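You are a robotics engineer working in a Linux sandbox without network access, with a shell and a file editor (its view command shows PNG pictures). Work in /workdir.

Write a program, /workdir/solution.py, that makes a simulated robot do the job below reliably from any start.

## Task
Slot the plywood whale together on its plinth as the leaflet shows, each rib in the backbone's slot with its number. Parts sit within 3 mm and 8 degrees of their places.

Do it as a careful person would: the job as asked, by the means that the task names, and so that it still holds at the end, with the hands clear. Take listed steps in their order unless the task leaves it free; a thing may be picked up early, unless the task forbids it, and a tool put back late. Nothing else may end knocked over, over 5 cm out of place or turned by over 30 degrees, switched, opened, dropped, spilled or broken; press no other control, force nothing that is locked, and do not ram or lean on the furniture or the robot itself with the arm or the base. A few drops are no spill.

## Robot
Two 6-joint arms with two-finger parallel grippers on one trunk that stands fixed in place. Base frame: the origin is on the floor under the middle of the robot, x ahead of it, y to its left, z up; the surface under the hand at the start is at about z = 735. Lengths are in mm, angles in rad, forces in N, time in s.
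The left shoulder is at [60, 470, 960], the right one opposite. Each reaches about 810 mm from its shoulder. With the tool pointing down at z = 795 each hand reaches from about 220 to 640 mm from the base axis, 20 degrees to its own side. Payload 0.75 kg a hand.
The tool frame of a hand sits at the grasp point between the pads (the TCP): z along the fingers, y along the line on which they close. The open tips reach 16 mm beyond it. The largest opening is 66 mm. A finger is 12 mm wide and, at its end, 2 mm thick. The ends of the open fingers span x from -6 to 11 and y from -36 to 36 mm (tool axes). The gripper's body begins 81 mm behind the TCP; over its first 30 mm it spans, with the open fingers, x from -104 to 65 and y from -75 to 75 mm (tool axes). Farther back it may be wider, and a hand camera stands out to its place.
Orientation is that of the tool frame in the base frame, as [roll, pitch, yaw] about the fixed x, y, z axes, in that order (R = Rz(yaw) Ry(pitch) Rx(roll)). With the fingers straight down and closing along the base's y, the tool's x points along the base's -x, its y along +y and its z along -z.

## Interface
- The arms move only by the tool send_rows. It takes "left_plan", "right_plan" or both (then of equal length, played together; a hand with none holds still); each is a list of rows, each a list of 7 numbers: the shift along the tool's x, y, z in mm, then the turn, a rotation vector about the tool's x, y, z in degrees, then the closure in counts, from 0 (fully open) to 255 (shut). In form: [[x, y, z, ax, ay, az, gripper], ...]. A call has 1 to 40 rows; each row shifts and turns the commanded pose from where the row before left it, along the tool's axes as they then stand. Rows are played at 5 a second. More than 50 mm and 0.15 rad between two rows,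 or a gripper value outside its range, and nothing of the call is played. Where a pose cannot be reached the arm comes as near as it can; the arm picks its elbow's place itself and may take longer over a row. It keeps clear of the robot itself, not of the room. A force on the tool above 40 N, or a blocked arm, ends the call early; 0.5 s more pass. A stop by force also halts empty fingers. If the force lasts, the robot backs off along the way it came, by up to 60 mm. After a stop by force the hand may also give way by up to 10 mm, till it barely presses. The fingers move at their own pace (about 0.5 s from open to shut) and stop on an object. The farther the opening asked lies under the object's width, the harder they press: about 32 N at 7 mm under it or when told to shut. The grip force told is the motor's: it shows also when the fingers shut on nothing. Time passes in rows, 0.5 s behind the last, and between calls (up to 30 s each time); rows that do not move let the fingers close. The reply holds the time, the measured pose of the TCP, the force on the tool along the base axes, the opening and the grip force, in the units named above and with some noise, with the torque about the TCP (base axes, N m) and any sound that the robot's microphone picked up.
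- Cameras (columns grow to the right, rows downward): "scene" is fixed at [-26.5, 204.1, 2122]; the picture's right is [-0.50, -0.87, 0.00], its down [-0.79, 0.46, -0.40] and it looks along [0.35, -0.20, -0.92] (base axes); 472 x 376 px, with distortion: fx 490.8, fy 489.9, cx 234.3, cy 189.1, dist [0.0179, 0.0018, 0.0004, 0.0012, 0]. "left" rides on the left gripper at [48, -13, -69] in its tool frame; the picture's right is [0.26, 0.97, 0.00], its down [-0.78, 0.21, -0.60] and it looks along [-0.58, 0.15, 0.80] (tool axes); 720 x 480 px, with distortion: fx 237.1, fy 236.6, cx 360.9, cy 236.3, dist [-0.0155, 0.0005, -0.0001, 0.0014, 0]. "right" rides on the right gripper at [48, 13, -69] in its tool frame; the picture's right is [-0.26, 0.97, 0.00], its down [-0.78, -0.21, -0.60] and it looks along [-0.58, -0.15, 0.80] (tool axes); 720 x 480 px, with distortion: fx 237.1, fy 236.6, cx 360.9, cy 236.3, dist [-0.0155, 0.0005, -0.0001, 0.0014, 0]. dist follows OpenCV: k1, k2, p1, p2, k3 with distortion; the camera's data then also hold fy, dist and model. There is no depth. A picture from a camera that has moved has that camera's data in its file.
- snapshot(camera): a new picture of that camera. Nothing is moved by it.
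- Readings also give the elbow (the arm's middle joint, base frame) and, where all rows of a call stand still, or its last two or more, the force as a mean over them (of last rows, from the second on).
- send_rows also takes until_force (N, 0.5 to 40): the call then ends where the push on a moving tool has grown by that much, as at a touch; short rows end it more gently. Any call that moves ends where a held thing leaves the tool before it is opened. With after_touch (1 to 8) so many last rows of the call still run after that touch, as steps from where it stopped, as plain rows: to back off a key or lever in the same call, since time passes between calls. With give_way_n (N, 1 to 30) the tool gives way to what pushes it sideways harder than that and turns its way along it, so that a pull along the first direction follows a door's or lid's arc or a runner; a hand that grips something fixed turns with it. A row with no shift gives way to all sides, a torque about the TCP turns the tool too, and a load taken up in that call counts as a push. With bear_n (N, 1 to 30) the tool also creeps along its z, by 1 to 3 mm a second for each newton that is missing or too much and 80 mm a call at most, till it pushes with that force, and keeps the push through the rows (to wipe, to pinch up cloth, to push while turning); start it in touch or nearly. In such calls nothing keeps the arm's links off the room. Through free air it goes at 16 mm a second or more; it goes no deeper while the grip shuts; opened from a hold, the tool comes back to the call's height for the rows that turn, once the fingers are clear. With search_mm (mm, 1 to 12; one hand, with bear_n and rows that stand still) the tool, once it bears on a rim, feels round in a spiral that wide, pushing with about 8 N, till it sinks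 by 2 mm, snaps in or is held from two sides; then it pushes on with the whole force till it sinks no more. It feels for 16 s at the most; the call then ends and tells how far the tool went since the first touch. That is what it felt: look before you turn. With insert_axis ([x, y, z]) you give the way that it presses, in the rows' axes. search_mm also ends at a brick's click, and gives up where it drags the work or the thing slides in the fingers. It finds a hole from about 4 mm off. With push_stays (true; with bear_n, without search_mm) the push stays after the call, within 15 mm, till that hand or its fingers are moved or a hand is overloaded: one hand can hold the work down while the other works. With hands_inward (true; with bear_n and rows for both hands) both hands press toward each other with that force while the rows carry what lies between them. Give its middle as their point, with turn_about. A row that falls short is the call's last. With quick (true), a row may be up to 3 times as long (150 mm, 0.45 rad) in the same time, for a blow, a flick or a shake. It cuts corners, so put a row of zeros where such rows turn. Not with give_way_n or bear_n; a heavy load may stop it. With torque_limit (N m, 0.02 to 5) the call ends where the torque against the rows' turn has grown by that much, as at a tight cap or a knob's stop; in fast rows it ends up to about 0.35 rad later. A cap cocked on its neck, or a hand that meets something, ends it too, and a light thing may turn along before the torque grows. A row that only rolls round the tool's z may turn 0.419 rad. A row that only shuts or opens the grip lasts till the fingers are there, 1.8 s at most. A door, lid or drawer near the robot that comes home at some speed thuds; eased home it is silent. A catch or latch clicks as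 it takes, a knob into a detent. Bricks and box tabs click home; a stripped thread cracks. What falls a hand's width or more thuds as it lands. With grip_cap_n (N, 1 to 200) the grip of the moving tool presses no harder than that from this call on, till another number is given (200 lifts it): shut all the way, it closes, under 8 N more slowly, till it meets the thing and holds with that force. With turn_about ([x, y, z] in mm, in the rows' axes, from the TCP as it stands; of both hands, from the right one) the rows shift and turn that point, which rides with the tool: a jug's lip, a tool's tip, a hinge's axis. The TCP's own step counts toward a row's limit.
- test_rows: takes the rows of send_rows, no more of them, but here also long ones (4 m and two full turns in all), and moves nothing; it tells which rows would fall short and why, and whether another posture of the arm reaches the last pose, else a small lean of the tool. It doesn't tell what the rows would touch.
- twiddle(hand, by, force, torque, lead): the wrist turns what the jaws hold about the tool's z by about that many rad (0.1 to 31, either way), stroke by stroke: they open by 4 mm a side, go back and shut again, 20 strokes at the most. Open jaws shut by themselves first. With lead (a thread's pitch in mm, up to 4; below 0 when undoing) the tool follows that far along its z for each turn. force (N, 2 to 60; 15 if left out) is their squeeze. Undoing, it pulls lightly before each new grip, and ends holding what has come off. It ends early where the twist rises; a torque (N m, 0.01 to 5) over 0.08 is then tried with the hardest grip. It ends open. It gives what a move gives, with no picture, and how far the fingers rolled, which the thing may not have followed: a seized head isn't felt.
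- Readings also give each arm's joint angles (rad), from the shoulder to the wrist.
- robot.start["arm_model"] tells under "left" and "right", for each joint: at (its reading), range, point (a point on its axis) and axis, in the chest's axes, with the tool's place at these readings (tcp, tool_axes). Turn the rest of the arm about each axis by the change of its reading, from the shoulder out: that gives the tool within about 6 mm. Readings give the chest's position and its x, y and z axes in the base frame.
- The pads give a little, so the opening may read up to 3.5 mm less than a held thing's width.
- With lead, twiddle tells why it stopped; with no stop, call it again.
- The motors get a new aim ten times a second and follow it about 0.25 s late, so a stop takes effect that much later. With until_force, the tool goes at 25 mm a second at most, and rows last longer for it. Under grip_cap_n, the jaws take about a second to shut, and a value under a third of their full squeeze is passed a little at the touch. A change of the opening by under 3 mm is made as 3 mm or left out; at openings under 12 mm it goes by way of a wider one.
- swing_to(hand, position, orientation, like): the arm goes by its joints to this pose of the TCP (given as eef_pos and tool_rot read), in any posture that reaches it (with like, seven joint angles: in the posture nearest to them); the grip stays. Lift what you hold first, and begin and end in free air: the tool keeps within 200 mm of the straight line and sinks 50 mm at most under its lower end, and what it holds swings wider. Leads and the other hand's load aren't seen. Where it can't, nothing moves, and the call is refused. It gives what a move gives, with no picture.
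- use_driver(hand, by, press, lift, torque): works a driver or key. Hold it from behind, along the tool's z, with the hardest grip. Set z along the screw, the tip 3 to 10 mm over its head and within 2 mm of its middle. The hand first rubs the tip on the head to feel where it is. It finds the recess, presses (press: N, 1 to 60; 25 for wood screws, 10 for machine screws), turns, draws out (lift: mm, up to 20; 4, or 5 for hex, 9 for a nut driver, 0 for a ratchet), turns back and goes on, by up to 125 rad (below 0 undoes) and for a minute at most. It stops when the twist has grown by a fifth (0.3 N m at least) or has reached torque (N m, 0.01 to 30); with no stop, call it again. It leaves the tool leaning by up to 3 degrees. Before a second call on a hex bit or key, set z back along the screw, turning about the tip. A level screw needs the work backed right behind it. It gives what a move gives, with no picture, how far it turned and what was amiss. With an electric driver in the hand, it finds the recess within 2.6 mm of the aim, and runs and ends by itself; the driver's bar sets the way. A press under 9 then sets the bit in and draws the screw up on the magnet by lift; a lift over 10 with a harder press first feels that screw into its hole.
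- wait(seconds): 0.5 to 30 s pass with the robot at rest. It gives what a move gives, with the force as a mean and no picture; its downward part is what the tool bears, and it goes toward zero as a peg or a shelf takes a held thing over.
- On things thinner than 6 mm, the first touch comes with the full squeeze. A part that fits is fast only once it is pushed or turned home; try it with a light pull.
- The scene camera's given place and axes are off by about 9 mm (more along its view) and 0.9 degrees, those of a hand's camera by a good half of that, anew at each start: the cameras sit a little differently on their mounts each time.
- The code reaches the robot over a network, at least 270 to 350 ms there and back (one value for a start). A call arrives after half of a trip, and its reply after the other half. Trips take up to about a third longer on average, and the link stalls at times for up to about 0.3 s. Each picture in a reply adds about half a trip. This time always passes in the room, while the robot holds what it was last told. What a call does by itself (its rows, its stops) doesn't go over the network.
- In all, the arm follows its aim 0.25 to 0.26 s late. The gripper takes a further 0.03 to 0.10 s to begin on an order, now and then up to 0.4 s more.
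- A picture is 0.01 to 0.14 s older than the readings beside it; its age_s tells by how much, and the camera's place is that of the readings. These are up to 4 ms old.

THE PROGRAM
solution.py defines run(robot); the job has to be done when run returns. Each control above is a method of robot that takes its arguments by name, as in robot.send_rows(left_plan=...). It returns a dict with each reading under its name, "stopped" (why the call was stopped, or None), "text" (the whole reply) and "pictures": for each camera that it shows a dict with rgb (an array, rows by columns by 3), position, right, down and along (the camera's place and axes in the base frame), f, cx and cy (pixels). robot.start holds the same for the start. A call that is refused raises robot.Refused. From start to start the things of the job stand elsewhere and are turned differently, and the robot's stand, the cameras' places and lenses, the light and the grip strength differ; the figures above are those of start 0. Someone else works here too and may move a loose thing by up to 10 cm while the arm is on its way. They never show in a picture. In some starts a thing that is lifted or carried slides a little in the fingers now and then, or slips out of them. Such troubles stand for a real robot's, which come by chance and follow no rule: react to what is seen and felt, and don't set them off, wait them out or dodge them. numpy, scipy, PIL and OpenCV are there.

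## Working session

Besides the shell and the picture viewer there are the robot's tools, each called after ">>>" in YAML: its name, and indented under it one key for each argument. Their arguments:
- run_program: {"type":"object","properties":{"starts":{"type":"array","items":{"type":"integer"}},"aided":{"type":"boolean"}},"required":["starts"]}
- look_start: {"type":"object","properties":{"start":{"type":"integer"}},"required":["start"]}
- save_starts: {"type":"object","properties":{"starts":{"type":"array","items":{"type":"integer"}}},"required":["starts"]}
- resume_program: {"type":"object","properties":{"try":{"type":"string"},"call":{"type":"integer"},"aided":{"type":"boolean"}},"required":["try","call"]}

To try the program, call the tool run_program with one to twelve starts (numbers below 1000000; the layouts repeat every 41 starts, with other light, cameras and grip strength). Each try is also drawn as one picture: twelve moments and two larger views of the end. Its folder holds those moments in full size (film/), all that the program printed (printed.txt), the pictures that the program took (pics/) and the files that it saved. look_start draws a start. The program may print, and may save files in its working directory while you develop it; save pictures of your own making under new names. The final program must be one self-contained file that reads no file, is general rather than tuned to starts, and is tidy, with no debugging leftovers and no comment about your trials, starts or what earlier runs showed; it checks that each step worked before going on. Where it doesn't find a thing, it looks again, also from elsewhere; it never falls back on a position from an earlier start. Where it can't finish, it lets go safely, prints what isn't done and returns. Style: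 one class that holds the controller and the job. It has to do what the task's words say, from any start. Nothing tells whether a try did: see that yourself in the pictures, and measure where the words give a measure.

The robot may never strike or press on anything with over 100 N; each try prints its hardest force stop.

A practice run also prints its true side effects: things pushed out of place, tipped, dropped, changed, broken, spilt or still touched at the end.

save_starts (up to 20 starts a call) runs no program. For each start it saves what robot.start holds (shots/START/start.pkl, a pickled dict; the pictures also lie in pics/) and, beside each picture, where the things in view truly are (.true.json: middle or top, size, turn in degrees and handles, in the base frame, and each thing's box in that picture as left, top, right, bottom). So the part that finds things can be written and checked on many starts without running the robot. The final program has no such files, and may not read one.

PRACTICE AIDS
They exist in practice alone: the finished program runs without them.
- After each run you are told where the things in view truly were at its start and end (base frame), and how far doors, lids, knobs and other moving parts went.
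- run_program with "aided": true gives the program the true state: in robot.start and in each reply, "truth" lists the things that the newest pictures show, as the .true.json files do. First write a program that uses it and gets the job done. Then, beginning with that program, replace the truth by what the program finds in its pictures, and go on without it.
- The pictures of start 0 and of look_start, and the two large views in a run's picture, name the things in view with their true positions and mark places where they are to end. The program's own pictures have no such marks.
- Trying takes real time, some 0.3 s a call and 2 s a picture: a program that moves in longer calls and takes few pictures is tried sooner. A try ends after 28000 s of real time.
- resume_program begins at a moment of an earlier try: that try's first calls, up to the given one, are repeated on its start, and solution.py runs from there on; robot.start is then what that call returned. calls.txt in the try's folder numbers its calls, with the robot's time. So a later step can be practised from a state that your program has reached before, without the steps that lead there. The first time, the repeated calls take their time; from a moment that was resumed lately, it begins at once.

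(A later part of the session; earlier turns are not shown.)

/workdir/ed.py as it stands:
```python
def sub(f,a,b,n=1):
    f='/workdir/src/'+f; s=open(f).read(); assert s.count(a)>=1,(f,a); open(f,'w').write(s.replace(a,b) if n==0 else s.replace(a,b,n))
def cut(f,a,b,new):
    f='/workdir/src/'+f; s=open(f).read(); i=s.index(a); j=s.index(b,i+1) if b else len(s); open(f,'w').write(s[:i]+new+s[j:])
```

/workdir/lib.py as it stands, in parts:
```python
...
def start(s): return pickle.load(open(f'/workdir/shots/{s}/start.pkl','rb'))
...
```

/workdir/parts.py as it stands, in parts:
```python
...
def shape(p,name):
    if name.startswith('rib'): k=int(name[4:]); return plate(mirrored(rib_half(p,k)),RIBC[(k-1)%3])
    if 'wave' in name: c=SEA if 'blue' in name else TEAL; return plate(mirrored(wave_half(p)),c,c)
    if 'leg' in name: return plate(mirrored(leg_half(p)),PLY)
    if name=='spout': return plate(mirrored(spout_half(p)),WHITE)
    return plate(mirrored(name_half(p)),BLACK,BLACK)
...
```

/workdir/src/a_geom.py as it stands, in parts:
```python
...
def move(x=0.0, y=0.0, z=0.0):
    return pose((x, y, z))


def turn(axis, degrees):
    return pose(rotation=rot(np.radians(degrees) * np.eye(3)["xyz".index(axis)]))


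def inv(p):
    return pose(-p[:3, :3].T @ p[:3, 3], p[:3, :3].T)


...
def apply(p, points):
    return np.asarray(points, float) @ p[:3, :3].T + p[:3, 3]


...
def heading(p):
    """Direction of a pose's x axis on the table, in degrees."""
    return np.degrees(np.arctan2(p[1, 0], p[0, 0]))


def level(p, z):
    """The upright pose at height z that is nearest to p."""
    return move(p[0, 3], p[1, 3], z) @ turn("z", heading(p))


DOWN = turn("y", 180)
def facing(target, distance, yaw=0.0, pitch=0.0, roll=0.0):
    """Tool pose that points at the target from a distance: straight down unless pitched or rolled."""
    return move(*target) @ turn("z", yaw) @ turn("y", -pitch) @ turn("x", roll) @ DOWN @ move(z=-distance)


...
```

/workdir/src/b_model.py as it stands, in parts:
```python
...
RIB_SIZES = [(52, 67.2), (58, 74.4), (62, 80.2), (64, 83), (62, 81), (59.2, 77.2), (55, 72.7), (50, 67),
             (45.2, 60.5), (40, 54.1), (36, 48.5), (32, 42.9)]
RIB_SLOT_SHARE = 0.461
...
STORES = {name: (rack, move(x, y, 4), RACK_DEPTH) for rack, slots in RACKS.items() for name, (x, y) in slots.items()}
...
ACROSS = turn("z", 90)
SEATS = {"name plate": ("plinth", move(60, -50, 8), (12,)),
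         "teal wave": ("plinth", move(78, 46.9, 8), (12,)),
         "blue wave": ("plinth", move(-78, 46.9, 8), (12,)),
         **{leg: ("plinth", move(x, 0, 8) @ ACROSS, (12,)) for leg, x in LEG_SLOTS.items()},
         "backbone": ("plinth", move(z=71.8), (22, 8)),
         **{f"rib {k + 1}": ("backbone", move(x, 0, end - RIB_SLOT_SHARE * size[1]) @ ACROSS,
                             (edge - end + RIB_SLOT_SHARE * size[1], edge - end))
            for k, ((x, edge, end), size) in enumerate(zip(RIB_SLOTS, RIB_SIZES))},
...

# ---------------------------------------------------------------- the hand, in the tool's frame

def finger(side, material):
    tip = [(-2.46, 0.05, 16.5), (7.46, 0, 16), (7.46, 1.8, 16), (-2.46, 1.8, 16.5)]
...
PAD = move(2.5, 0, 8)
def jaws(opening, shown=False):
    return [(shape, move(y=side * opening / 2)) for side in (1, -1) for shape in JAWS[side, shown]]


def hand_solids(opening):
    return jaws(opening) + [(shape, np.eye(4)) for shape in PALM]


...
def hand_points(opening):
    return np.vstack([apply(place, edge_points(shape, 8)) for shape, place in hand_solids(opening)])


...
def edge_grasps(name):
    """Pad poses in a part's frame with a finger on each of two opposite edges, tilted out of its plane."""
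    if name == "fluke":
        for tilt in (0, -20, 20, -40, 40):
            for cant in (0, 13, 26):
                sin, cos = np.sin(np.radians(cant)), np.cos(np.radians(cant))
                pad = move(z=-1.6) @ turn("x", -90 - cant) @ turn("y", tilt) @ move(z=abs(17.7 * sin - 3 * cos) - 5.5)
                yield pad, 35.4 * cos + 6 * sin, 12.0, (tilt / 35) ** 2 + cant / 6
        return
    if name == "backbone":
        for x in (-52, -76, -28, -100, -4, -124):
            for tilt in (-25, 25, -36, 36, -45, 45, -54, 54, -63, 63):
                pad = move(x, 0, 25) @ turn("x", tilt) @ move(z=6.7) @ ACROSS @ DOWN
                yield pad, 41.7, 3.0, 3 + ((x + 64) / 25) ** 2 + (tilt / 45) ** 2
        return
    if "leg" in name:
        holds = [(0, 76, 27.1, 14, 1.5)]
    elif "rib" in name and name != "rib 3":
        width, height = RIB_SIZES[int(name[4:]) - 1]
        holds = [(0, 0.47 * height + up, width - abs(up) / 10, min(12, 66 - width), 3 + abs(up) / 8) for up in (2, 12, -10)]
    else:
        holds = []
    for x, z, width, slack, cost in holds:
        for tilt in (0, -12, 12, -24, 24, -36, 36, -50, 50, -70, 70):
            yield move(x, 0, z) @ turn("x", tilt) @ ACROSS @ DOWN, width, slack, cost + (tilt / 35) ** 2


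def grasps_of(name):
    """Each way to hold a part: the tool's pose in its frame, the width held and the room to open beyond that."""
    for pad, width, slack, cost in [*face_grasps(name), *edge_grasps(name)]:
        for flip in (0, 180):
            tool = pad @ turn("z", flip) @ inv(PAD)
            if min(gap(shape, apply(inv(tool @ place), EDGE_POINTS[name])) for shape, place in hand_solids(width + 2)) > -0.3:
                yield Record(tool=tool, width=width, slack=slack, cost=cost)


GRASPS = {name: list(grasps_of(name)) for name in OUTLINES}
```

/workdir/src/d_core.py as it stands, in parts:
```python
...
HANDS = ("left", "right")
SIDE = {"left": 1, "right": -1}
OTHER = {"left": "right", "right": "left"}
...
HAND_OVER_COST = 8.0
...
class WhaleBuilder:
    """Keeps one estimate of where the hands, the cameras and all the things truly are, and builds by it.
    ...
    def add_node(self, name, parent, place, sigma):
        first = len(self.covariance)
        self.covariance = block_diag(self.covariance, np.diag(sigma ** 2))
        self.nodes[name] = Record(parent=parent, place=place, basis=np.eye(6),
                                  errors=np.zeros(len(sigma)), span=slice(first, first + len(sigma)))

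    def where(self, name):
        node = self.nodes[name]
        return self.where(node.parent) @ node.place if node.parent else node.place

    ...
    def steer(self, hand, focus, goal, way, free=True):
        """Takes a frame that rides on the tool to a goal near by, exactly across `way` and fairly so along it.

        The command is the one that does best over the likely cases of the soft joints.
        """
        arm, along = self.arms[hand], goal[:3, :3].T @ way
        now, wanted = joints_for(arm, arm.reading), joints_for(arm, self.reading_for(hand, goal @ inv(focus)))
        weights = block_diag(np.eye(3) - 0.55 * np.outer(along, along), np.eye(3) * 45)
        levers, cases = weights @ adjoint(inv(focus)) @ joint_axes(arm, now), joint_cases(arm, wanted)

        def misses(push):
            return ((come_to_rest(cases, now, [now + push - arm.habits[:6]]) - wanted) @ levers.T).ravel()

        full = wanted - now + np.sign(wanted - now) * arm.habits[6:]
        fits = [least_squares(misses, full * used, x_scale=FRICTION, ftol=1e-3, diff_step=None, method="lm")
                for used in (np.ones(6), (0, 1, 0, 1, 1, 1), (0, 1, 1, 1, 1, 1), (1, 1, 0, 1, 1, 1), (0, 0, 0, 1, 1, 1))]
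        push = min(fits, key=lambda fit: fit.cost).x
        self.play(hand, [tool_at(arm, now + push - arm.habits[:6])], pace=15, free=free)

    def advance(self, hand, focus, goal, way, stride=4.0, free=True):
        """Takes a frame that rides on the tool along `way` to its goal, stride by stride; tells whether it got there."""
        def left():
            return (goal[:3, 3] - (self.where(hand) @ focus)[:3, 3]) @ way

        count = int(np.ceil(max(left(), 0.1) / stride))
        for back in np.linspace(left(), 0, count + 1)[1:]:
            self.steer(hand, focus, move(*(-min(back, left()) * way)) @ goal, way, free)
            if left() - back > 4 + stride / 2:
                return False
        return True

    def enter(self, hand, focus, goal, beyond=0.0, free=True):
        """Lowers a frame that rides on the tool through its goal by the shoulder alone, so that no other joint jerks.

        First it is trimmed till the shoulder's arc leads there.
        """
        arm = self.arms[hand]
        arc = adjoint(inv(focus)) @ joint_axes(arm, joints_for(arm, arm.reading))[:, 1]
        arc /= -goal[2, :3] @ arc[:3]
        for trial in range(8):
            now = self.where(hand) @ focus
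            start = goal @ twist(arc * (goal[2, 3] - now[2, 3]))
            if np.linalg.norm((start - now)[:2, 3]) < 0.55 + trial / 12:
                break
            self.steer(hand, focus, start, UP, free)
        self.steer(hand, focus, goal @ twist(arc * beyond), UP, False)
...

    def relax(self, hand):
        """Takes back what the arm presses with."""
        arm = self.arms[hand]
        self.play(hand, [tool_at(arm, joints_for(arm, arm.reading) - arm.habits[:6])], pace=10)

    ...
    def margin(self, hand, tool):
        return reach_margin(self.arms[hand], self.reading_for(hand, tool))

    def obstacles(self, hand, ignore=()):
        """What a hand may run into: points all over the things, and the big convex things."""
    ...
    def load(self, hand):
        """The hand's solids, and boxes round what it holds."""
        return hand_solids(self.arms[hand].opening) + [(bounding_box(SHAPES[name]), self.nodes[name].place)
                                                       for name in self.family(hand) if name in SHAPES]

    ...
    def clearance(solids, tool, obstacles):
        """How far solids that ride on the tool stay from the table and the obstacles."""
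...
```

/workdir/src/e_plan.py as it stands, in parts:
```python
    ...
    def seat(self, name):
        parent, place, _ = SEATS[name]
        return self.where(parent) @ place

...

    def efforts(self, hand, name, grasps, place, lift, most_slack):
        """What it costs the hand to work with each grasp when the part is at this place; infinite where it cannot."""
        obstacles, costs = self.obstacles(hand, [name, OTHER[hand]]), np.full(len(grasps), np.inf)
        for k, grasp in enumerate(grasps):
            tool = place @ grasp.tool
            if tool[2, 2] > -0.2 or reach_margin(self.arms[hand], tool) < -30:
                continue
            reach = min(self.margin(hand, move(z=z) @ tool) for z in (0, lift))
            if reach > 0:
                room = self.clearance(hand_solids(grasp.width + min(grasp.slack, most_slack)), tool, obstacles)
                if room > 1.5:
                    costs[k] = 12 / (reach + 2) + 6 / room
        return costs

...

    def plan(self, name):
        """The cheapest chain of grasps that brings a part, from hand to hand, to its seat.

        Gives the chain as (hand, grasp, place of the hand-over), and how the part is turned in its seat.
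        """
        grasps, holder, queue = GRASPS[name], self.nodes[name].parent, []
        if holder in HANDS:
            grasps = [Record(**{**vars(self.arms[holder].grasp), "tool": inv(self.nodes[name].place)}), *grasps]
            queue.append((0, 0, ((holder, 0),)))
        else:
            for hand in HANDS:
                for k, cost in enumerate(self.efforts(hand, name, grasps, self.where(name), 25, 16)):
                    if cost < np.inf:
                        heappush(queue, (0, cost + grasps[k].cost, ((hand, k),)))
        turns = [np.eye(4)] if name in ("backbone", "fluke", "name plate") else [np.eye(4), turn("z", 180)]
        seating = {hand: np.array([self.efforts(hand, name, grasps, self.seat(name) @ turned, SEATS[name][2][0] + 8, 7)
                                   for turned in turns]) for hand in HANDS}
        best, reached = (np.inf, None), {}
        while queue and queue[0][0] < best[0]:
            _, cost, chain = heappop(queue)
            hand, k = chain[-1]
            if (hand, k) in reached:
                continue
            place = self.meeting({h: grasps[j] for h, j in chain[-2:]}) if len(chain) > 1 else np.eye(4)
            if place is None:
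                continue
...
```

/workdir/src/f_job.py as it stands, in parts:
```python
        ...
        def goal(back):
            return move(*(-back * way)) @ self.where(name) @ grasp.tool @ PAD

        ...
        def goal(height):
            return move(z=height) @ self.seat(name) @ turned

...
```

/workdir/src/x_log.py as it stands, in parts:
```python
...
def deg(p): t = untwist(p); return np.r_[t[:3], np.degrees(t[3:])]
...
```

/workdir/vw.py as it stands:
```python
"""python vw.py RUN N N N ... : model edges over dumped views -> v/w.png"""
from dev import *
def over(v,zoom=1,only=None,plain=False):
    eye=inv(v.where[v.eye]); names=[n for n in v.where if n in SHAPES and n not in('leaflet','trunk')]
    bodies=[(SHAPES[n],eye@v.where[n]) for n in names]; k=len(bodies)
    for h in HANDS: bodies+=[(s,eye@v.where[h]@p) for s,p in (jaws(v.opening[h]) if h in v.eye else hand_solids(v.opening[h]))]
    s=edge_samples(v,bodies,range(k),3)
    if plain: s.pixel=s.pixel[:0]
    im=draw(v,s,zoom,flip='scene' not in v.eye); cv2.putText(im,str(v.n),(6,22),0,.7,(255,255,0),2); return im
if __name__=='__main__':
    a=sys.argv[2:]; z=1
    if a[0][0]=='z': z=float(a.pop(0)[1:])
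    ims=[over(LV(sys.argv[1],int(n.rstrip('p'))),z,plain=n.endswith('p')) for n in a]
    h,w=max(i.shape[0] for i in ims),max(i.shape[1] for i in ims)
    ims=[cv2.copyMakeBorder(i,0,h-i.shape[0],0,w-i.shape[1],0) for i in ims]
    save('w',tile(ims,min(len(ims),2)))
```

```bash
cd /workdir && export OMP_NUM_THREADS=1 && sed -n 825,851p runs/019_start7/log.txt | sed -E 's/ +/ /g' | cut -c1-170; sed -n 660,700p runs/019_start2/log.txt | tail -0; grep -n "reg 95\|reg 96" runs/019_start2/log.txt | cut -c1-20; python vw.py 019_start7 109 110 111 113
```

```text
 > advance left 3
l t 964.9 at [511.8 223.6 848. ] lag [ -3 7 -4 -20 13 8] F [0.2, -0.5, 2.7] op 40.7 
l t 966.4 at [511. 224.2 845.3] lag [ -3 6 1 -34 11 24] F [0.8, -1.4, 1.1] op 40.7 
 reg 109 left camera plinth:74/79 bluewave:22/24 frontleg:121/139 tealwave:12/14 hindleg:83/103 backbone:445/467 moved [-0.15 -0.02 -0.09 -0.02 0.02 0.02]
 in hand [-0.84 -0.02 -0.55 -0.53 0.26 0.43]
 inside miss True [-0.34 0.39 -0.28 0.05 0.3 0.28]
 > advance left 3.5
l t 968.7 at [510.8 223.3 844.6] lag [ -2 9 4 -26 6 14] F [0.0, -1.0, 1.0] op 40.7 
 reg 110 left camera plinth:77/84 bluewave:22/24 frontleg:116/133 tealwave:12/16 hindleg:84/103 backbone:453/474 moved [ 0.17 -0.06 -0.22 0.03 0.05 -0.09]
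 in hand [-0.84 -0.02 -0.55 -0.52 0.29 0.43]
 seated [ 0.47 -0.3 0.4 -0.03 0.1 0.03]
 > let_go left backbone
l t 970.8 at [510.8 223.3 844.7] lag [ -3 18 7 -22 8 10] F [-2.0, 1.6, -1.6] op 40.7 
l t 972.7 at [511.2 223.1 845.2] lag [ -3 18 6 -20 10 8] F [-2.1, 2.8, -0.1] op 45.2 
 > back_off left 26 45
 > advance left 5
l t 974.3 at [510.1 224.3 846.4] lag [ -3 35 5 -16 11 7] F [0.8, -0.5, -5.5] op 45.2 
l t 975.8 at [511.8 222.7 853.2] lag [ -3 33 5 -36 8 25] F [4.3, -3.2, -5.9] op 45.2 
l t 977.2 at [511.8 222.5 856.9] lag [ -3 34 4 -29 1 17] F [4.5, -2.9, -4.7] op 45.2 
l t 978.7 at [511.2 223.1 860.5] lag [ -2 35 3 -34 6 25] F [3.9, -3.1, -5.5] op 45.2 
l t 980.1 at [510.7 223.7 864.2] lag [ -3 35 4 -23 5 13] F [3.5, -1.4, -5.6] op 45.2 
l t 981.6 at [512.3 222.7 870.7] lag [ -2 35 11 -34 7 22] F [2.2, 0.2, -6.1] op 45.2 
l t 983.5 at [509.9 220.3 915.7] lag [ 1 29 19 -23 -4 15] F [1.9, -0.3, -5.5] op 45.2 
 reg 111 left camera plinth:26/26 backbone:39/521 bluewave:9/9 frontleg:53/59 tealwave:1/1 hindleg:10/11 moved [ 0.02 0.18 0.06 0.1 -0.03 -0.05]
 reg 111 left camera plinth:32/32 backbone:34/535 bluewave:3/3 frontleg:50/57 tealwave:1/1 hindleg:5/6 moved [-0.03 0.14 0.01 0.03 -0.05 -0.25]
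 reg 111 left camera plinth:28/31 backbone:42/522 bluewave:1/8 frontleg:46/50 tealwave:2/2 hindleg:3/7 moved [ 0.22 -3.51 0.14 0.12 0.03 -2.6 ]
!! TROUBLE in set_in Lost plinth
718:  reg 95 left ca
726:  reg 96 left ca
```

View /workdir/v/w.png

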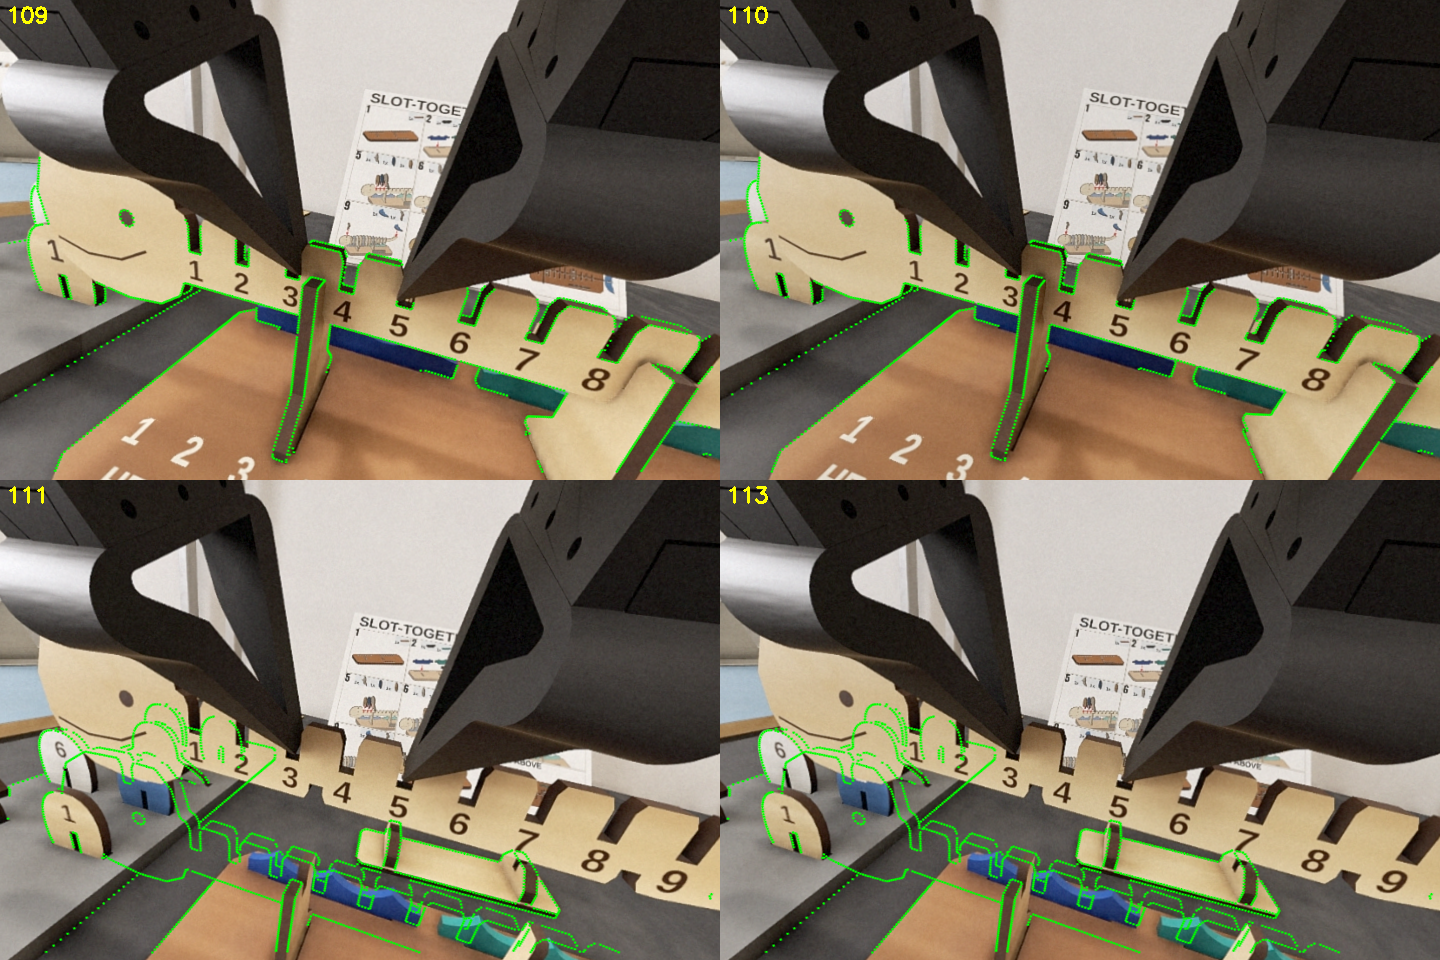

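```bash
cd /workdir && sed -n 708,727p runs/019_start2/log.txt | sed -E 's/ +/ /g' | cut -c1-170
```

```text
 reg 94 left camera plinth:79/81 backbone:287/314 bluewave:42/42 frontleg:10/16 tealwave:33/41 hindleg:23/28 rib1:65/74 moved [-0.04 -0.21 -0.11 0.02 0.02 -0.02]
 in hand [-0.22 0.12 0.16 0.28 -0.53 -0.05]
 hover miss [-0.4 -1.03 0.27 -0.19 -0.91 0.11]
 > enter left 1.5
l t 797.3 at [434.3 106.9 893.7] lag [ -1 9 5 -17 9 9] F [-1.1, 0.4, 0.8] op 5.0 
l t 798.8 at [433.4 107.7 886.3] lag [ -1 5 6 -14 10 6] F [-2.0, 2.6, 0.6] op 5.0 
 entered miss [ 0.71 0.26 0.29 -0.52 -1.47 -0.38]
 > advance left 3
l t 800.4 at [433.3 109.8 881.4] lag [ -3 9 3 -20 4 10] F [1.3, -1.5, 1.9] op 5.0 
l t 801.9 at [433.4 108.4 878.5] lag [ -3 8 5 -16 4 5] F [0.0, -1.0, 0.9] op 5.0 
 reg 95 left camera plinth:79/81 backbone:362/394 bluewave:48/50 frontleg:12/18 tealwave:32/42 hindleg:20/28 rib1:67/76 moved [ 0.03 0.28 0.09 0. -0.02 0.04]
 in hand [-0.26 0.14 0.22 0.28 -0.61 -0.04]
 inside miss True [ 0.34 0.52 -2.03 0.62 -0.91 -0.76]
 > advance left 4
l t 804.0 at [435. 109.8 874.6] lag [ -3 4 9 -25 3 15] F [-1.6, 2.6, 1.6] op 5.0 
l t 805.5 at [435.3 110.3 871.2] lag [ -4 4 9 -18 5 6] F [-1.8, 3.4, 1.5] op 5.0 
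l t 806.9 at [436.4 110.2 868.9] lag [ -6 1 10 -22 4 9] F [-1.5, 1.8, 2.5] op 5.0 
l t 808.4 at [436.3 110.3 865.9] lag [ -6 -1 8 -14 6 3] F [-2.8, 5.1, 3.0] op 5.0 
 reg 96 left camera plinth:79/80 backbone:192/423 bluewave:41/41 frontleg:14/18 tealwave:39/45 hindleg:14/31 rib1:56/67 moved [-0.16 0.08 -0.23 -0.09 -0.02 0.03]
 in hand [-0.22 0.07 0.27 0.16 -0.69 -0.08]
```

```bash
cd /workdir && ls runs/019_start7 | grep -v view_ | head -20; cat runs/019_start7/printed.txt | head -20; cat pl.py; cat fake.py; cat build.sh; cat dev.py | head -60
```

```text
calls.txt
drive.txt
film
film.png
log.txt
pics
printed.txt
solution.py
steer.txt
EXC Lost('plinth')
from dev import *
import time
W=pickle.load(open('worlds.pkl','rb'))
class R: pass
def world(s):
    r=R(); r.start=start(s); b=WhaleBuilder(r)
    for n,p in W[s].items():
        if n=='leaflet': p=W[s]['rest']@move(0,28)
        b.add_node(n,None,level(p,735),np.zeros(6))
    for part,(store,spot,_) in STORES.items(): b.add_node(part,store,spot,np.zeros(6))
    return b
def gname(g):
    p=g.tool@PAD; z=p[:3,2]
    return ('F%d'%round(np.degrees(np.arctan2(-z[0],-z[2]))) if g.width==6 else 'E%d'%round(np.degrees(np.arctan2(z[1],-z[2]))))+'@%d,%d'%(p[0,3],p[2,3])
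if __name__=='__main__':
    if len(sys.argv)<2: print({n:len(g) for n,g in GRASPS.items()})
    for s in map(int,sys.argv[1:]):
        b=world(s); t=time.time(); out=[]
        for name in SEATS:
            try:
                chain,turned=b.plan(name)
                if b.plan_cost>5 or len(chain)>1: out.append(f"{name}[{b.plan_cost:.0f}] "+'>'.join(h[0]+gname(g) for h,g,_ in chain))
            except Trouble as e: out.append('!!!'+name); turned=np.eye(4)
            b.nodes[name].parent=SEATS[name][0]; b.nodes[name].place=SEATS[name][1]@turned
        print(s,round(time.time()-t),' | '.join(out),flush=True)
"""Offline smoke test: a robot that follows its rows exactly and returns the start pictures."""
import pickle,sys,os,numpy as np
from scipy.spatial.transform import Rotation as R
os.makedirs('/tmp/fk',exist_ok=True); os.chdir('/tmp/fk'); os.system('rm -f /tmp/fk/*')
st=pickle.load(open(f'/workdir/shots/{sys.argv[1]}/start.pkl','rb'))
import json; st['truth']=json.load(open(f'/workdir/shots/{sys.argv[1]}/pics/000_scene.true.json'))['things']
class Robot:
    Refused=Exception; start=st
    def __init__(s): s.r=dict(st); s.r.update(stopped=None,text='')
    def send_rows(s,left_plan=None,right_plan=None,**k):
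        for h,pl in(('left',left_plan),('right',right_plan)):
            for row in pl or []:
                assert np.linalg.norm(row[:3])<=50 and np.linalg.norm(row[3:6])<=8.59 and len(pl)<=40
                Q=R.from_euler('xyz',s.r[h+'_tool_rot']); s.r[h+'_eef_pos']=s.r[h+'_eef_pos']+Q.apply(row[:3]); s.r[h+'_tool_rot']=(Q*R.from_rotvec(row[3:6],degrees=True)).as_euler('xyz')
        return dict(s.r)
    def snapshot(s,camera): return dict(pictures={camera:st['pictures'][camera]})
g={}; exec(compile(open('/workdir/solution.py').read(),'/workdir/solution.py','exec'),g); g['run'](Robot())
#!/bin/bash
cd /workdir; cat src/[a-w]_*.py > solution.py; for f in "$@"; do cat $f >> solution.py; done; python -c "import ast;ast.parse(open('solution.py').read())"
import sys
from lib import *
exec(''.join(open(f).read() for f in sorted(glob.glob('/workdir/src/[a-w]_*.py'))))
np.set_printoptions(precision=2,suppress=True,linewidth=170)
_o=open('/workdir/old/dev1.py').read(); exec(_o[_o.index('def V('):_o.index('def calib_mount')].replace("getattr(s,'support',np.ones(len(P)))","getattr(s,'support',getattr(s,'hit',np.ones(len(P))))")); exec(_o[_o.index('def shape_ba'):])
def rundir(run): return glob.glob(f'/workdir/runs/{run:03d}_*' if isinstance(run,int) else f'/workdir/runs/{run}')[0]
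def LV(run,n):
    v=Record(**pickle.load(open(f'{rundir(run)}/view_{n:03d}.pkl','rb'))); v.rgb=cv2.imdecode(v.rgb,1).astype('f4'); v.cam=v.where[v.eye]; return v
def show(v,gamma=.8,flip=True):
    im=(255*(v.rgb/255)**gamma).astype('u1'); im=np.ascontiguousarray(im[::-1,::-1] if flip and 'scene' not in v.eye else im); cv2.putText(im,str(v.n),(6,22),0,.7,(0,255,0),2); return im
def deg(p): t = untwist(p); return np.r_[t[:3], np.degrees(t[3:])]
def fitpart(v,name,place,shape=None,sig=spread(6,3),extra=(),reaches=(30,12,6,3,3)):
    """6-dof fit of one mesh; place: model->camera"""
    shape=shape or SHAPES[name]; c=move(*shape.points.mean(0)); gain=adjoint(c)*sig; state=np.zeros(6)
    for r in reaches:
        s=refine(v,[(shape,place)]+list(extra),[0],{0:gain},state,r); place=place@twist(gain@(s.state-state)); state=s.state
    return place,s
```

```bash
cd /workdir && cat ed.py && cat > /tmp/e1.py <<'EOF'
from ed import *
# ---- model
sub('b_model.py','pad = move(x, 0, 25) @ turn("x", tilt) @ move(z=6.7) @ ACROSS @ DOWN','pad = move(x, 0, 25.5) @ turn("x", tilt) @ move(z=8.3) @ ACROSS @ DOWN')
sub('b_model.py','yield pad, 41.7, 3.0, 3 +','yield pad, 41.7, 2.2, 4 +')
sub('b_model.py','''                yield Record(tool=tool, width=width, slack=slack, cost=cost)''',
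'''                yield Record(tool=tool, width=width, slack=slack, cost=cost,
                             axial=width > 7 and name in ("backbone", "fluke"))''')
sub('b_model.py','''    """Each way to hold a part: the tool's pose in its frame, the width held and the room to open beyond that."""''',
'''    """Each way to hold a part: the tool's pose in its frame, the width held, the room to open beyond that,
    and whether the fingers must come and go along their own length."""''')
sub('b_model.py','''(edge - end + RIB_SLOT_SHARE * size[1], edge - end))''','''(edge - end + RIB_SLOT_SHARE * size[1], RIB_SLOT_SHARE * size[1], edge - end))''')
sub('b_model.py','''

# ---------------------------------------------------------------- the hand, in''','''
# Parts that would tip the backbone off its legs, the hand that keeps it down meanwhile, and where.
STEADY = {**dict.fromkeys(("rib 1", "rib 2", "rib 3"), ("right", "backbone", (32, 0, 34))),
          **dict.fromkeys(("rib 9", "rib 10", "rib 11", "rib 12", "fluke"), ("left", "rib 4", (0, 0, RIB_SIZES[3][1]))),
          "spout": ("right", "rib 8", (0, 0, RIB_SIZES[7][1]))}


# ---------------------------------------------------------------- the hand, in''')
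# ---- core
cut('d_core.py','    def advance(self','    def relax(self','''    def advance(self, hand, focus, goal, way, stride=4.0, free=True):
        """Takes a frame that rides on the tool along `way` to its goal; tells whether it got there.

        Each stride starts from where the hand is, so the push on an obstacle stays gentle.
        """
        def left():
            return (goal[:3, 3] - (self.where(hand) @ focus)[:3, 3]) @ way

        least, idle = left(), 0
        while idle < 3:
            back = left() - left() / np.ceil(max(left(), 0.1) / stride)
            self.steer(hand, focus, move(*(-back * way)) @ goal, way, free)
            if left() < 1.2:
                return True
            idle = 0 if left() < least - stride / 4 else idle + 1
            least = min(least, left())
        return False

    def trim(self, hand, focus, goal, way, within):
        """Steers again, a few times at most, while a frame that rides on the tool lies beside its goal."""
        for _ in range(3):
            if np.linalg.norm(np.cross((self.where(hand) @ focus - goal)[:3, 3], way)) < within:
                break
            self.steer(hand, focus, goal, way, False)

''')
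sub('d_core.py','''ftol=1e-3, diff_step=None, method="lm")''','''ftol=1e-3, method="lm")''')
# ---- plan
sub('e_plan.py','def efforts(self, hand, name, grasps, place, lift, most_slack):','def efforts(self, hand, name, grasps, place, lift, most_slack, care=25):')
sub('e_plan.py','costs[k] = 12 / (reach + 2) + 6 / room','costs[k] = care / (reach + 3) + 6 / room')
sub('e_plan.py','''SEATS[name][2][0] + 8, 7)
                                   for turned in turns]) for hand in HANDS}
''','''SEATS[name][2][0] + 8, 7, 50)
                                   for turned in turns]) for hand in HANDS}
        if name in STEADY:
            seating[STEADY[name][0]] += HAND_OVER_COST
''')
sub('e_plan.py','''    def plan(self, name):''','''    def steadying_pose(self, name, turned):
        """A pose of the free hand with its fingertips just over the whale's back, clear of the other's work; or None."""
        hand, support, spot = STEADY[name]
        spot, tips = apply(self.where(support), spot), np.vstack([shape.points for shape, _ in jaws(0)])
        work = self.seat(name) @ turned @ inv(self.nodes[name].place)
        points, convex = self.obstacles(hand, [OTHER[hand]])
        around = points[np.linalg.norm(points - spot, axis=1) > 25], convex
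        busy = np.vstack([apply(move(z=z) @ work, hand_points(30)) for z in (0, 40, 80, 120)]), []
        best = (0, None)
        for yaw, pitch, roll in product((0, 30, 60, 90), (0, 20, 35, 50), (0, 20, 35, 50)):
            tool = facing(spot, 0, -SIDE[hand] * yaw, pitch, -SIDE[hand] * roll)
            heights = apply(tool, tips)[:, 2]
            lowest = apply(tool, np.average(tips, 0, np.exp(heights.min() - heights)))
            tool = move(*(spot - lowest)[:2], spot[2] + 0.5 - heights.min()) @ tool
            merit = min(self.margin(hand, tool) / 2, 40 - 30 * (1 + tool[2, 2]))
            if merit > best[0]:
                merit = min(merit, 3 * self.clearance(hand_solids(0), tool, around) - 6,
                            self.clearance(hand_solids(0), tool, busy) - 10)
                best = max(best, (merit, tool), key=lambda entry: entry[0])
        self.steady_merit = best[0]
        return best[1]

    def plan(self, name):''')
EOF
python /tmp/e1.py && cat > pl.py <<'EOF'
from dev import *
import time
W=pickle.load(open('worlds.pkl','rb'))
class R: pass
def world(s):
    r=R(); r.start=start(s); b=WhaleBuilder(r)
    for n,p in W[s].items():
        if n=='leaflet': p=W[s]['rest']@move(0,28)
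        b.add_node(n,None,level(p,735),np.zeros(6))
    for part,(store,spot,_) in STORES.items(): b.add_node(part,store,spot,np.zeros(6))
    return b
def gname(g):
    p=g.tool@PAD; z=p[:3,2]
    return ('F%d'%round(np.degrees(np.arctan2(-z[0],-z[2]))) if g.width==6 else 'E%d'%round(np.degrees(np.arctan2(z[1],-z[2]))))+'@%d,%d'%(p[0,3],p[2,3])
if __name__=='__main__':
    if len(sys.argv)<2: print({n:len(g) for n,g in GRASPS.items()})
    for s in map(int,sys.argv[1:]):
        b=world(s); t=time.time(); out=[]; st=[]
        for name in SEATS:
            try:
                chain,turned=b.plan(name); h,g,_=chain[-1]
                r0=b.margin(chain[0][0],b.where(name)@chain[0][1].tool); r1=b.margin(h,b.seat(name)@turned@g.tool)
                if min(r0,r1)<14 or len(chain)>1 or g.width>7 and name!='fluke': out.append(f"{name.replace(' ','')}[{r0:.0f},{r1:.0f}] "+'>'.join(h[0]+gname(g).split('@')[0] for h,g,_ in chain))
                if name in STEADY:
                    if STEADY[name][0]==h: st.append('x')
                    else:
                        b.nodes[name].parent=h; b.nodes[name].place=inv(g.tool); b.steadying_pose(name,turned); st.append('%d'%b.steady_merit)
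            except Trouble as e: out.append('!!!'+name); turned=np.eye(4)
            b.nodes[name].parent=SEATS[name][0]; b.nodes[name].place=SEATS[name][1]@turned
        print(s,b.where('plinth')[:2,3].round(),round(time.time()-t),'steady',' '.join(st),'::',' | '.join(out),flush=True)
EOF
export OMP_NUM_THREADS=1; python pl.py; (python pl.py 0 1 2 3 4 5 6 7 8 9 > /tmp/p1.txt &  python pl.py 10 11 12 13 14 15 16 17 18 19 > /tmp/p2.txt; wait); cat /tmp/p1.txt /tmp/p2.txt
```

```text
def sub(f,a,b,n=1):
    f='/workdir/src/'+f; s=open(f).read(); assert s.count(a)>=1,(f,a); open(f,'w').write(s.replace(a,b) if n==0 else s.replace(a,b,n))
def cut(f,a,b,new):
    f='/workdir/src/'+f; s=open(f).read(); i=s.index(a); j=s.index(b,i+1) if b else len(s); open(f,'w').write(s[:i]+new+s[j:])
{'name plate': 234, 'teal wave': 348, 'blue wave': 348, 'front leg': 178, 'hind leg': 178, 'backbone': 334, 'rib 1': 222, 'rib 2': 222, 'rib 3': 156, 'rib 4': 222, 'rib 5': 222, 'rib 6': 222, 'rib 7': 222, 'rib 8': 222, 'rib 9': 222, 'rib 10': 222, 'rib 11': 222, 'rib 12': 222, 'fluke': 182, 'spout': 156}
0 [418. -26.] 56 steady 27 24 23 23 29 29 29 29 28 :: frontleg[20,48] lE12 | backbone[11,35] rE36 | rib9[51,38] rE0 | rib10[54,52] rE-12 | rib11[52,50] rE0 | rib12[53,63] rE-12
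1 [493.  50.] 46 steady 17 16 16 22 28 28 28 28 17 :: tealwave[59,14] rF-15 | hindleg[35,11] rE24 | backbone[7,32] lE54 | rib1[63,49] lE-12 | rib7[33,41] rF30>lF-45 | rib8[27,12] rF45 | rib10[39,29] rE-24 | rib11[37,25] rE-12 | rib12[47,33] rE-12
2 [452. -46.] 52 steady 28 25 23 25 25 25 25 25 28 :: backbone[11,43] rE36 | rib9[55,52] rE-12 | rib10[66,57] rE-12 | rib11[51,54] rE0 | rib12[68,65] rE-12
3 [485.  -2.] 43 steady 20 20 20 23 24 25 25 25 22 :: bluewave[60,8] lF15 | frontleg[33,32] lE24 | hindleg[24,34] rE24 | backbone[7,26] lE36 | rib1[54,32] lE0 | rib9[36,38] rE24 | rib10[36,36] rE-12 | rib11[47,45] rE12 | rib12[42,51] rE12
4 [532.  50.] 95 steady 14 14 13 22 25 25 25 25 14 :: !!!teal wave | frontleg[24,39] lE24 | hindleg[4,4] rE50 | backbone[4,39] lE45 | rib4[11,42] lF-15 | rib5[11,35] lF-15 | rib7[9,5] rF60 | rib8[15,12] rF45 | rib12[20,19] rE24
5 [494.  61.] 44 steady 15 14 14 24 30 30 30 30 17 :: tealwave[38,3] rF45 | frontleg[38,52] lE24 | hindleg[24,7] rE36 | backbone[12,39] lE45 | rib7[34,10] rE24>lF105>rF-45 | rib8[4,5] rE36 | rib12[8,27] rE24
6 [441.   7.] 52 steady 24 24 22 26 28 28 28 28 25 :: backbone[8,45] lF-15 | rib1[64,57] lE-12 | rib9[48,37] rE-12 | rib10[63,44] rE-12 | rib11[55,51] rE-12 | rib12[61,57] rE-12 | fluke[10,51] rE90
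7 [520. 147.] 80 steady 4 4 4 x x 30 x 30 4 :: nameplate[51,9] rF45 | tealwave[18,16] rF-30>lF45 | frontleg[21,53] lE36 | hindleg[15,44] rE50>lF-75>rF45>lF-30 | backbone[11,61] lF-45 | rib1[36,59] lE-12 | rib4[23,24] lE24 | rib5[27,52] lE24 | rib7[10,34] rF30>lF-45 | rib8[13,47] rE24>lF-105>rF45>lF-30 | rib9[18,48] rF45>lF-30 | rib10[45,38] rF15>lF-60 | rib11[13,1] rF60 | rib12[33,27] rF15>lF-60
8 [378.  19.] 55 steady 16 21 19 26 30 30 30 30 27 :: rib1[50,61] lE-12 | rib9[49,45] rE-12 | rib10[63,50] rE-12 | rib11[55,57] rE-12 | rib12[62,62] rE-12
9 [495.  65.] 36 steady 15 14 14 23 30 30 30 30 16 :: tealwave[39,4] rF45 | frontleg[37,53] lE24 | backbone[11,52] lE25 | rib1[52,60] lE-12 | rib7[30,8] rF60 | rib11[28,20] rE-24 | rib12[32,27] rE-24
10 [475. -34.] 48 steady 24 23 23 17 25 25 25 25 24 :: hindleg[30,35] rE24 | backbone[8,36] lE54 | rib9[41,32] rE12 | rib10[39,38] rE-12 | rib11[42,43] rE12 | rib12[14,51] rE-24
11 [482.  63.] 45 steady 16 16 14 21 30 30 30 17 :: tealwave[51,10] rF-15 | bluewave[29,14] lF0 | frontleg[30,46] lE12 | hindleg[16,20] rE36 | backbone[19,45] lE25 | rib1[43,52] lE0 | rib7[15,46] rF15>lF-60 | rib8[5,13] rF45 | rib10[19,26] rE-24 | rib11[43,19] rE12 | rib12[31,30] rE-12 | !!!fluke
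12 [517.  62.] 50 steady 15 15 15 22 25 26 27 27 14 :: tealwave[38,14] rF45 | frontleg[11,40] lE36 | hindleg[21,10] rE36 | backbone[14,24] lE45 | rib1[46,39] lE0 | rib3[6,52] lF15 | rib4[19,40] lE24 | rib5[17,36] lE24 | rib7[29,43] rE24>lF105>rF-45>lF30 | rib8[13,6] rE36 | rib9[13,14] rF45 | rib11[21,22] rE24 | rib12[15,31] rE24
13 [ 433. -107.] 52 steady 30 26 26 20 21 21 21 21 30 :: frontleg[23,26] lE24 | backbone[8,54] rE45 | rib9[51,58] rE-12 | rib10[63,56] rE-12 | rib11[45,65] rE0 | rib12[37,45] rE-36
14 [411.  38.] 55 steady 22 22 21 25 30 30 30 30 24 :: backbone[21,44] lE25 | rib1[38,64] lE0 | rib9[45,35] rE-12 | rib10[57,43] rE-12 | rib11[60,51] rE-12 | rib12[56,57] rE-12
15 [432.  69.] 49 steady 20 20 18 27 30 30 30 30 20 :: bluewave[8,27] lF0 | hindleg[29,30] rE36 | backbone[7,56] lF-15 | rib1[54,63] lE-12 | rib7[29,15] rE24 | rib8[18,9] rF45 | rib9[36,34] rE24 | rib10[36,31] rE-12 | rib11[39,41] rE12 | rib12[46,47] rE12
16 [465.  66.] 49 steady 18 17 14 22 30 30 30 30 18 :: frontleg[22,55] lE24 | hindleg[32,11] rF30 | backbone[12,43] lE25 | rib1[53,57] lE0 | rib4[9,63] lF-15 | rib7[27,4] rF60 | rib10[47,30] rE-24 | rib11[46,26] rE-12 | rib12[52,34] rE-12
17 [532. 113.] 125 steady 7 7 7 x x x x 28 8 :: tealwave[31,1] rF-30>lF45 | bluewave[34,12] lF0 | frontleg[33,41] lE24 | hindleg[11,38] rE36>lF75>rF-45>lF30 | backbone[10,15] lE45 | rib1[50,43] lE0 | rib7[20,45] rE24>lF-105>rF45>lF-30 | rib8[13,46] rE24>lF-105>rF45>lF-30 | rib9[5,43] rF15>lF-60 | rib10[31,34] rF15>lF-60 | rib11[6,29] rF15>lF-60 | rib12[29,23] rF15>lF-60
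18 [440.  20.] 49 steady 23 23 21 26 30 30 30 30 23 :: tealwave[42,14] rF0 | backbone[16,53] lE36 | rib9[36,28] rE12 | rib10[58,35] rE-12 | rib11[47,42] rE-12 | rib12[49,47] rE-12
19 [442. -16.] 42 steady 25 25 23 26 26 26 29 29 26 :: frontleg[27,50] lE24 | backbone[8,51] lE45 | rib1[51,50] lE0 | rib9[38,40] rE12 | rib10[52,46] rE-12 | rib11[49,42] rE0 | rib12[56,49] rE0
```

```bash
cd /workdir && export OMP_NUM_THREADS=1 && cat > /tmp/t.py <<'EOF'
import sys; sys.path.insert(0,'/workdir')
from pl import *
for s in range(20):
    b=world(s)
    for name in list(SEATS)[:-2]: b.nodes[name].parent=SEATS[name][0]; b.nodes[name].place=SEATS[name][1]
    G=GRASPS['fluke']; out=[]
    for h in HANDS:
        c=b.efforts(h,'fluke',G,b.where('fluke'),25,16); d=b.efforts(h,'fluke',G,b.seat('fluke'),22,7,50)
        out.append((h,np.isfinite(c).sum(),np.isfinite(d).sum(),round((c+d+[g.cost for g in G]).min(),1)))
    print(s,b.where('fluke')[:3,3].round(),round(heading(b.where('block'))),round(heading(b.where('plinth'))),out)
    if s==11:
        for k,g in enumerate(G):
            if g.width>7:
                t=b.where('fluke')@g.tool; t2=b.seat('fluke')@g.tool
                print('   ',k,deg(g.tool@PAD),round(g.width,1),[round(b.margin(h,t)) for h in HANDS],round(b.clearance(hand_solids(g.width+12),t,b.obstacles('right',['fluke','left'])),1),'seat',[round(b.margin(h,t2)) for h in HANDS],round(b.clearance(hand_solids(g.width+7),t2,b.obstacles('right',['fluke','left'])),1))
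EOF
python /tmp/t.py | sed 's/np.int64//g; s/np.float64//g'
```

```text
0 [279. -79. 756.] -95 -85 [('left', (10), (0), (inf)), ('right', (18), (22), (3.6))]
1 [261.  22. 756.] -95 -95 [('left', (13), (0), (inf)), ('right', (10), (23), (5.7))]
2 [ 289. -145.  756.] -115 -92 [('left', (2), (0), (inf)), ('right', (16), (24), (3.7))]
3 [328. -78. 756.] -78 -99 [('left', (8), (0), (inf)), ('right', (19), (29), (3.8))]
4 [411. -22. 756.] -82 -87 [('left', (8), (0), (inf)), ('right', (8), (15), (4.6))]
5 [344. -11. 756.] -70 -84 [('left', (14), (0), (inf)), ('right', (13), (16), (4.3))]
6 [305. 116. 756.] -80 -94 [('left', (16), (0), (inf)), ('right', (4), (28), (5.9))]
7 [394.  73. 756.] -83 -88 [('left', (14), (0), (inf)), ('right', (4), (14), (6.2))]
8 [223. -62. 756.] -86 -84 [('left', (2), (0), (inf)), ('right', (3), (24), (9.5))]
9 [368. -53. 756.] -92 -85 [('left', (6), (0), (inf)), ('right', (16), (17), (4.5))]
10 [ 348. -127.  756.] -64 -83 [('left', (3), (0), (inf)), ('right', (19), (17), (3.8))]
11 [201. -47. 756.] -111 -92 [('left', (0), (0), (inf)), ('right', (0), (20), (inf))]
    152 [  0.   -2.5  -1.6 -90.   -0.   -0. ] 35.4 [29, 53] -28.3 seat [-134, 41] 3.0
    153 [  0.    -2.5   -1.6   -0.   127.28 127.28] 35.4 [27, -10] -31.8 seat [-131, 42] 3.0
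    154 [   0.     -4.33   -0.6  -103.     -0.     -0.  ] 35.8 [17, 52] -19.3 seat [-172, 52] 5.9
    155 [  0.    -4.33  -0.6   -0.   140.87 112.05] 35.8 [15, 12] -22.5 seat [-169, 43] 5.7
    156 [   0.     -0.39   -1.41 -116.     -0.     -0.  ] 34.4 [-3, 47] -9.9 seat [-205, 58] 5.3
    157 [  0.    -0.39  -1.41  -0.   152.65  95.39] 34.4 [-6, 38] -13.1 seat [-202, 18] 5.1
    158 [  0.86  -2.35  -1.6  -89.   -15.69  15.69] 35.4 [-2, -1] -34.2 seat [-92, 58] 3.0
    159 [   0.86   -2.35   -1.6    20.53 -116.4  -116.4 ] 35.4 [-6, -3] -40.8 seat [-89, 59] 3.1
    160 [   1.52   -4.07   -0.66 -101.83  -14.28   17.95] 35.8 [-23, 7] -24.6 seat [-129, 38] 5.8
    161 [   1.52   -4.07   -0.66   17.94 -127.88 -101.72] 35.8 [-23, 6] -34.2 seat [-126, 37] 5.6
    162 [   0.15   -0.37   -1.42 -114.63  -12.63   20.21] 34.4 [-41, 26] -15.9 seat [-163, 14] 5.3
    163 [   0.15   -0.37   -1.42   15.17 -137.69  -86.04] 34.4 [-44, 25] -25.3 seat [-160, 12] 5.1
    164 [ -0.86  -2.35  -1.6  -89.    15.69 -15.69] 35.4 [35, 31] -30.6 seat [-177, -4] 2.9
    165 [ -0.86  -2.35  -1.6   20.53 116.4  116.4 ] 35.4 [36, -11] -28.5 seat [-174, 0] 3.2
    166 [  -1.52   -4.07   -0.66 -101.83   14.28  -17.95] 35.8 [34, 30] -14.2 seat [-211, 22] 5.8
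    167 [ -1.52  -4.07  -0.66  17.94 127.88 101.72] 35.8 [33, 2] -16.6 seat [-208, 26] 5.6
    168 [  -0.15   -0.37   -1.42 -114.63   12.63  -20.21] 34.4 [20, 25] -8.3 seat [-240, 33] 5.3
    169 [ -0.15  -0.37  -1.42  15.17 137.69  86.04] 34.4 [19, 21] -8.3 seat [-238, 17] 5.1
    170 [  1.61  -1.92  -1.6  -85.99 -31.3   31.3 ] 35.4 [-47, -6] -52.1 seat [-56, 43] 3.2
    171 [   1.61   -1.92   -1.6    37.89 -104.09 -104.09] 35.4 [-51, -1] -55.3 seat [-54, 42] 2.9
    172 [  2.85  -3.32  -0.83 -98.29 -28.46  35.77] 35.8 [-67, 8] -34.9 seat [-88, 18] 5.7
    173 [   2.85   -3.32   -0.83   32.91 -113.69  -90.43] 35.8 [-70, 9] -52.2 seat [-85, 18] 5.5
    174 [   0.28   -0.3    -1.45 -110.52  -25.14   40.23] 34.4 [-85, 26] -25.8 seat [-118, -6] 5.4
    175 [   0.28   -0.3    -1.45   27.7  -121.81  -76.11] 34.4 [-87, 26] -49.1 seat [-115, -5] 5.2
    176 [ -1.61  -1.92  -1.6  -85.99  31.3  -31.3 ] 35.4 [21, -2] -26.9 seat [-216, -50] 2.9
    177 [ -1.61  -1.92  -1.6   37.89 104.09 104.09] 35.4 [21, -11] -28.5 seat [-214, -47] 3.2
    178 [ -2.85  -3.32  -0.83 -98.29  28.46 -35.77] 35.8 [38, -4] -15.6 seat [-243, -31] 5.7
    179 [ -2.85  -3.32  -0.83  32.91 113.69  90.43] 35.8 [38, -4] -16.5 seat [-241, -28] 5.5
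    180 [  -0.28   -0.3    -1.45 -110.52   25.14  -40.23] 34.4 [28, -7] -3.1 seat [-264, -14] 5.3
    181 [ -0.28  -0.3   -1.45  27.7  121.81  76.11] 34.4 [28, -4] -3.1 seat [-263, -14] 5.2
12 [395.   7. 756.] -86 -94 [('left', (6), (0), (inf)), ('right', (5), (19), (5.1))]
13 [ 306. -125.  756.] -101 -94 [('left', (4), (0), (inf)), ('right', (12), (22), (4.1))]
14 [283.  89. 756.] -92 -93 [('left', (7), (0), (inf)), ('right', (4), (28), (4.6))]
15 [292. -74. 756.] -88 -100 [('left', (8), (0), (inf)), ('right', (15), (30), (3.8))]
16 [324. -22. 756.] -72 -91 [('left', (12), (0), (inf)), ('right', (14), (22), (4.2))]
17 [370.   1. 756.] -88 -94 [('left', (13), (0), (inf)), ('right', (13), (16), (4.8))]
18 [ 302. -166.  756.] -106 -84 [('left', (2), (0), (inf)), ('right', (23), (19), (3.9))]
19 [ 280. -153.  756.] -84 -88 [('left', (6), (0), (inf)), ('right', (26), (22), (3.8))]
```

```bash
cd /workdir && export OMP_NUM_THREADS=1 && python - <<'EOF'
import cv2,numpy as np
a=cv2.imread('shots/11/pics/000_scene.png'); a=cv2.resize(a,None,fx=2,fy=2,interpolation=cv2.INTER_CUBIC)
b=cv2.imread('shots/11/pics/000_left.png'); 
a=(255*(a/255)**.7).astype('u1'); b=(255*(b/255)**.7).astype('u1')
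b=cv2.copyMakeBorder(b[::-1,::-1],0,a.shape[0]-480,0,0,0)
cv2.imwrite('v/w.png',np.hstack([a,b]))
EOF
grep -n "keeps clear\|robot itself" -r runs/0*/log.txt | head -3 | cut -c1-250
```

```text
(no output)
```

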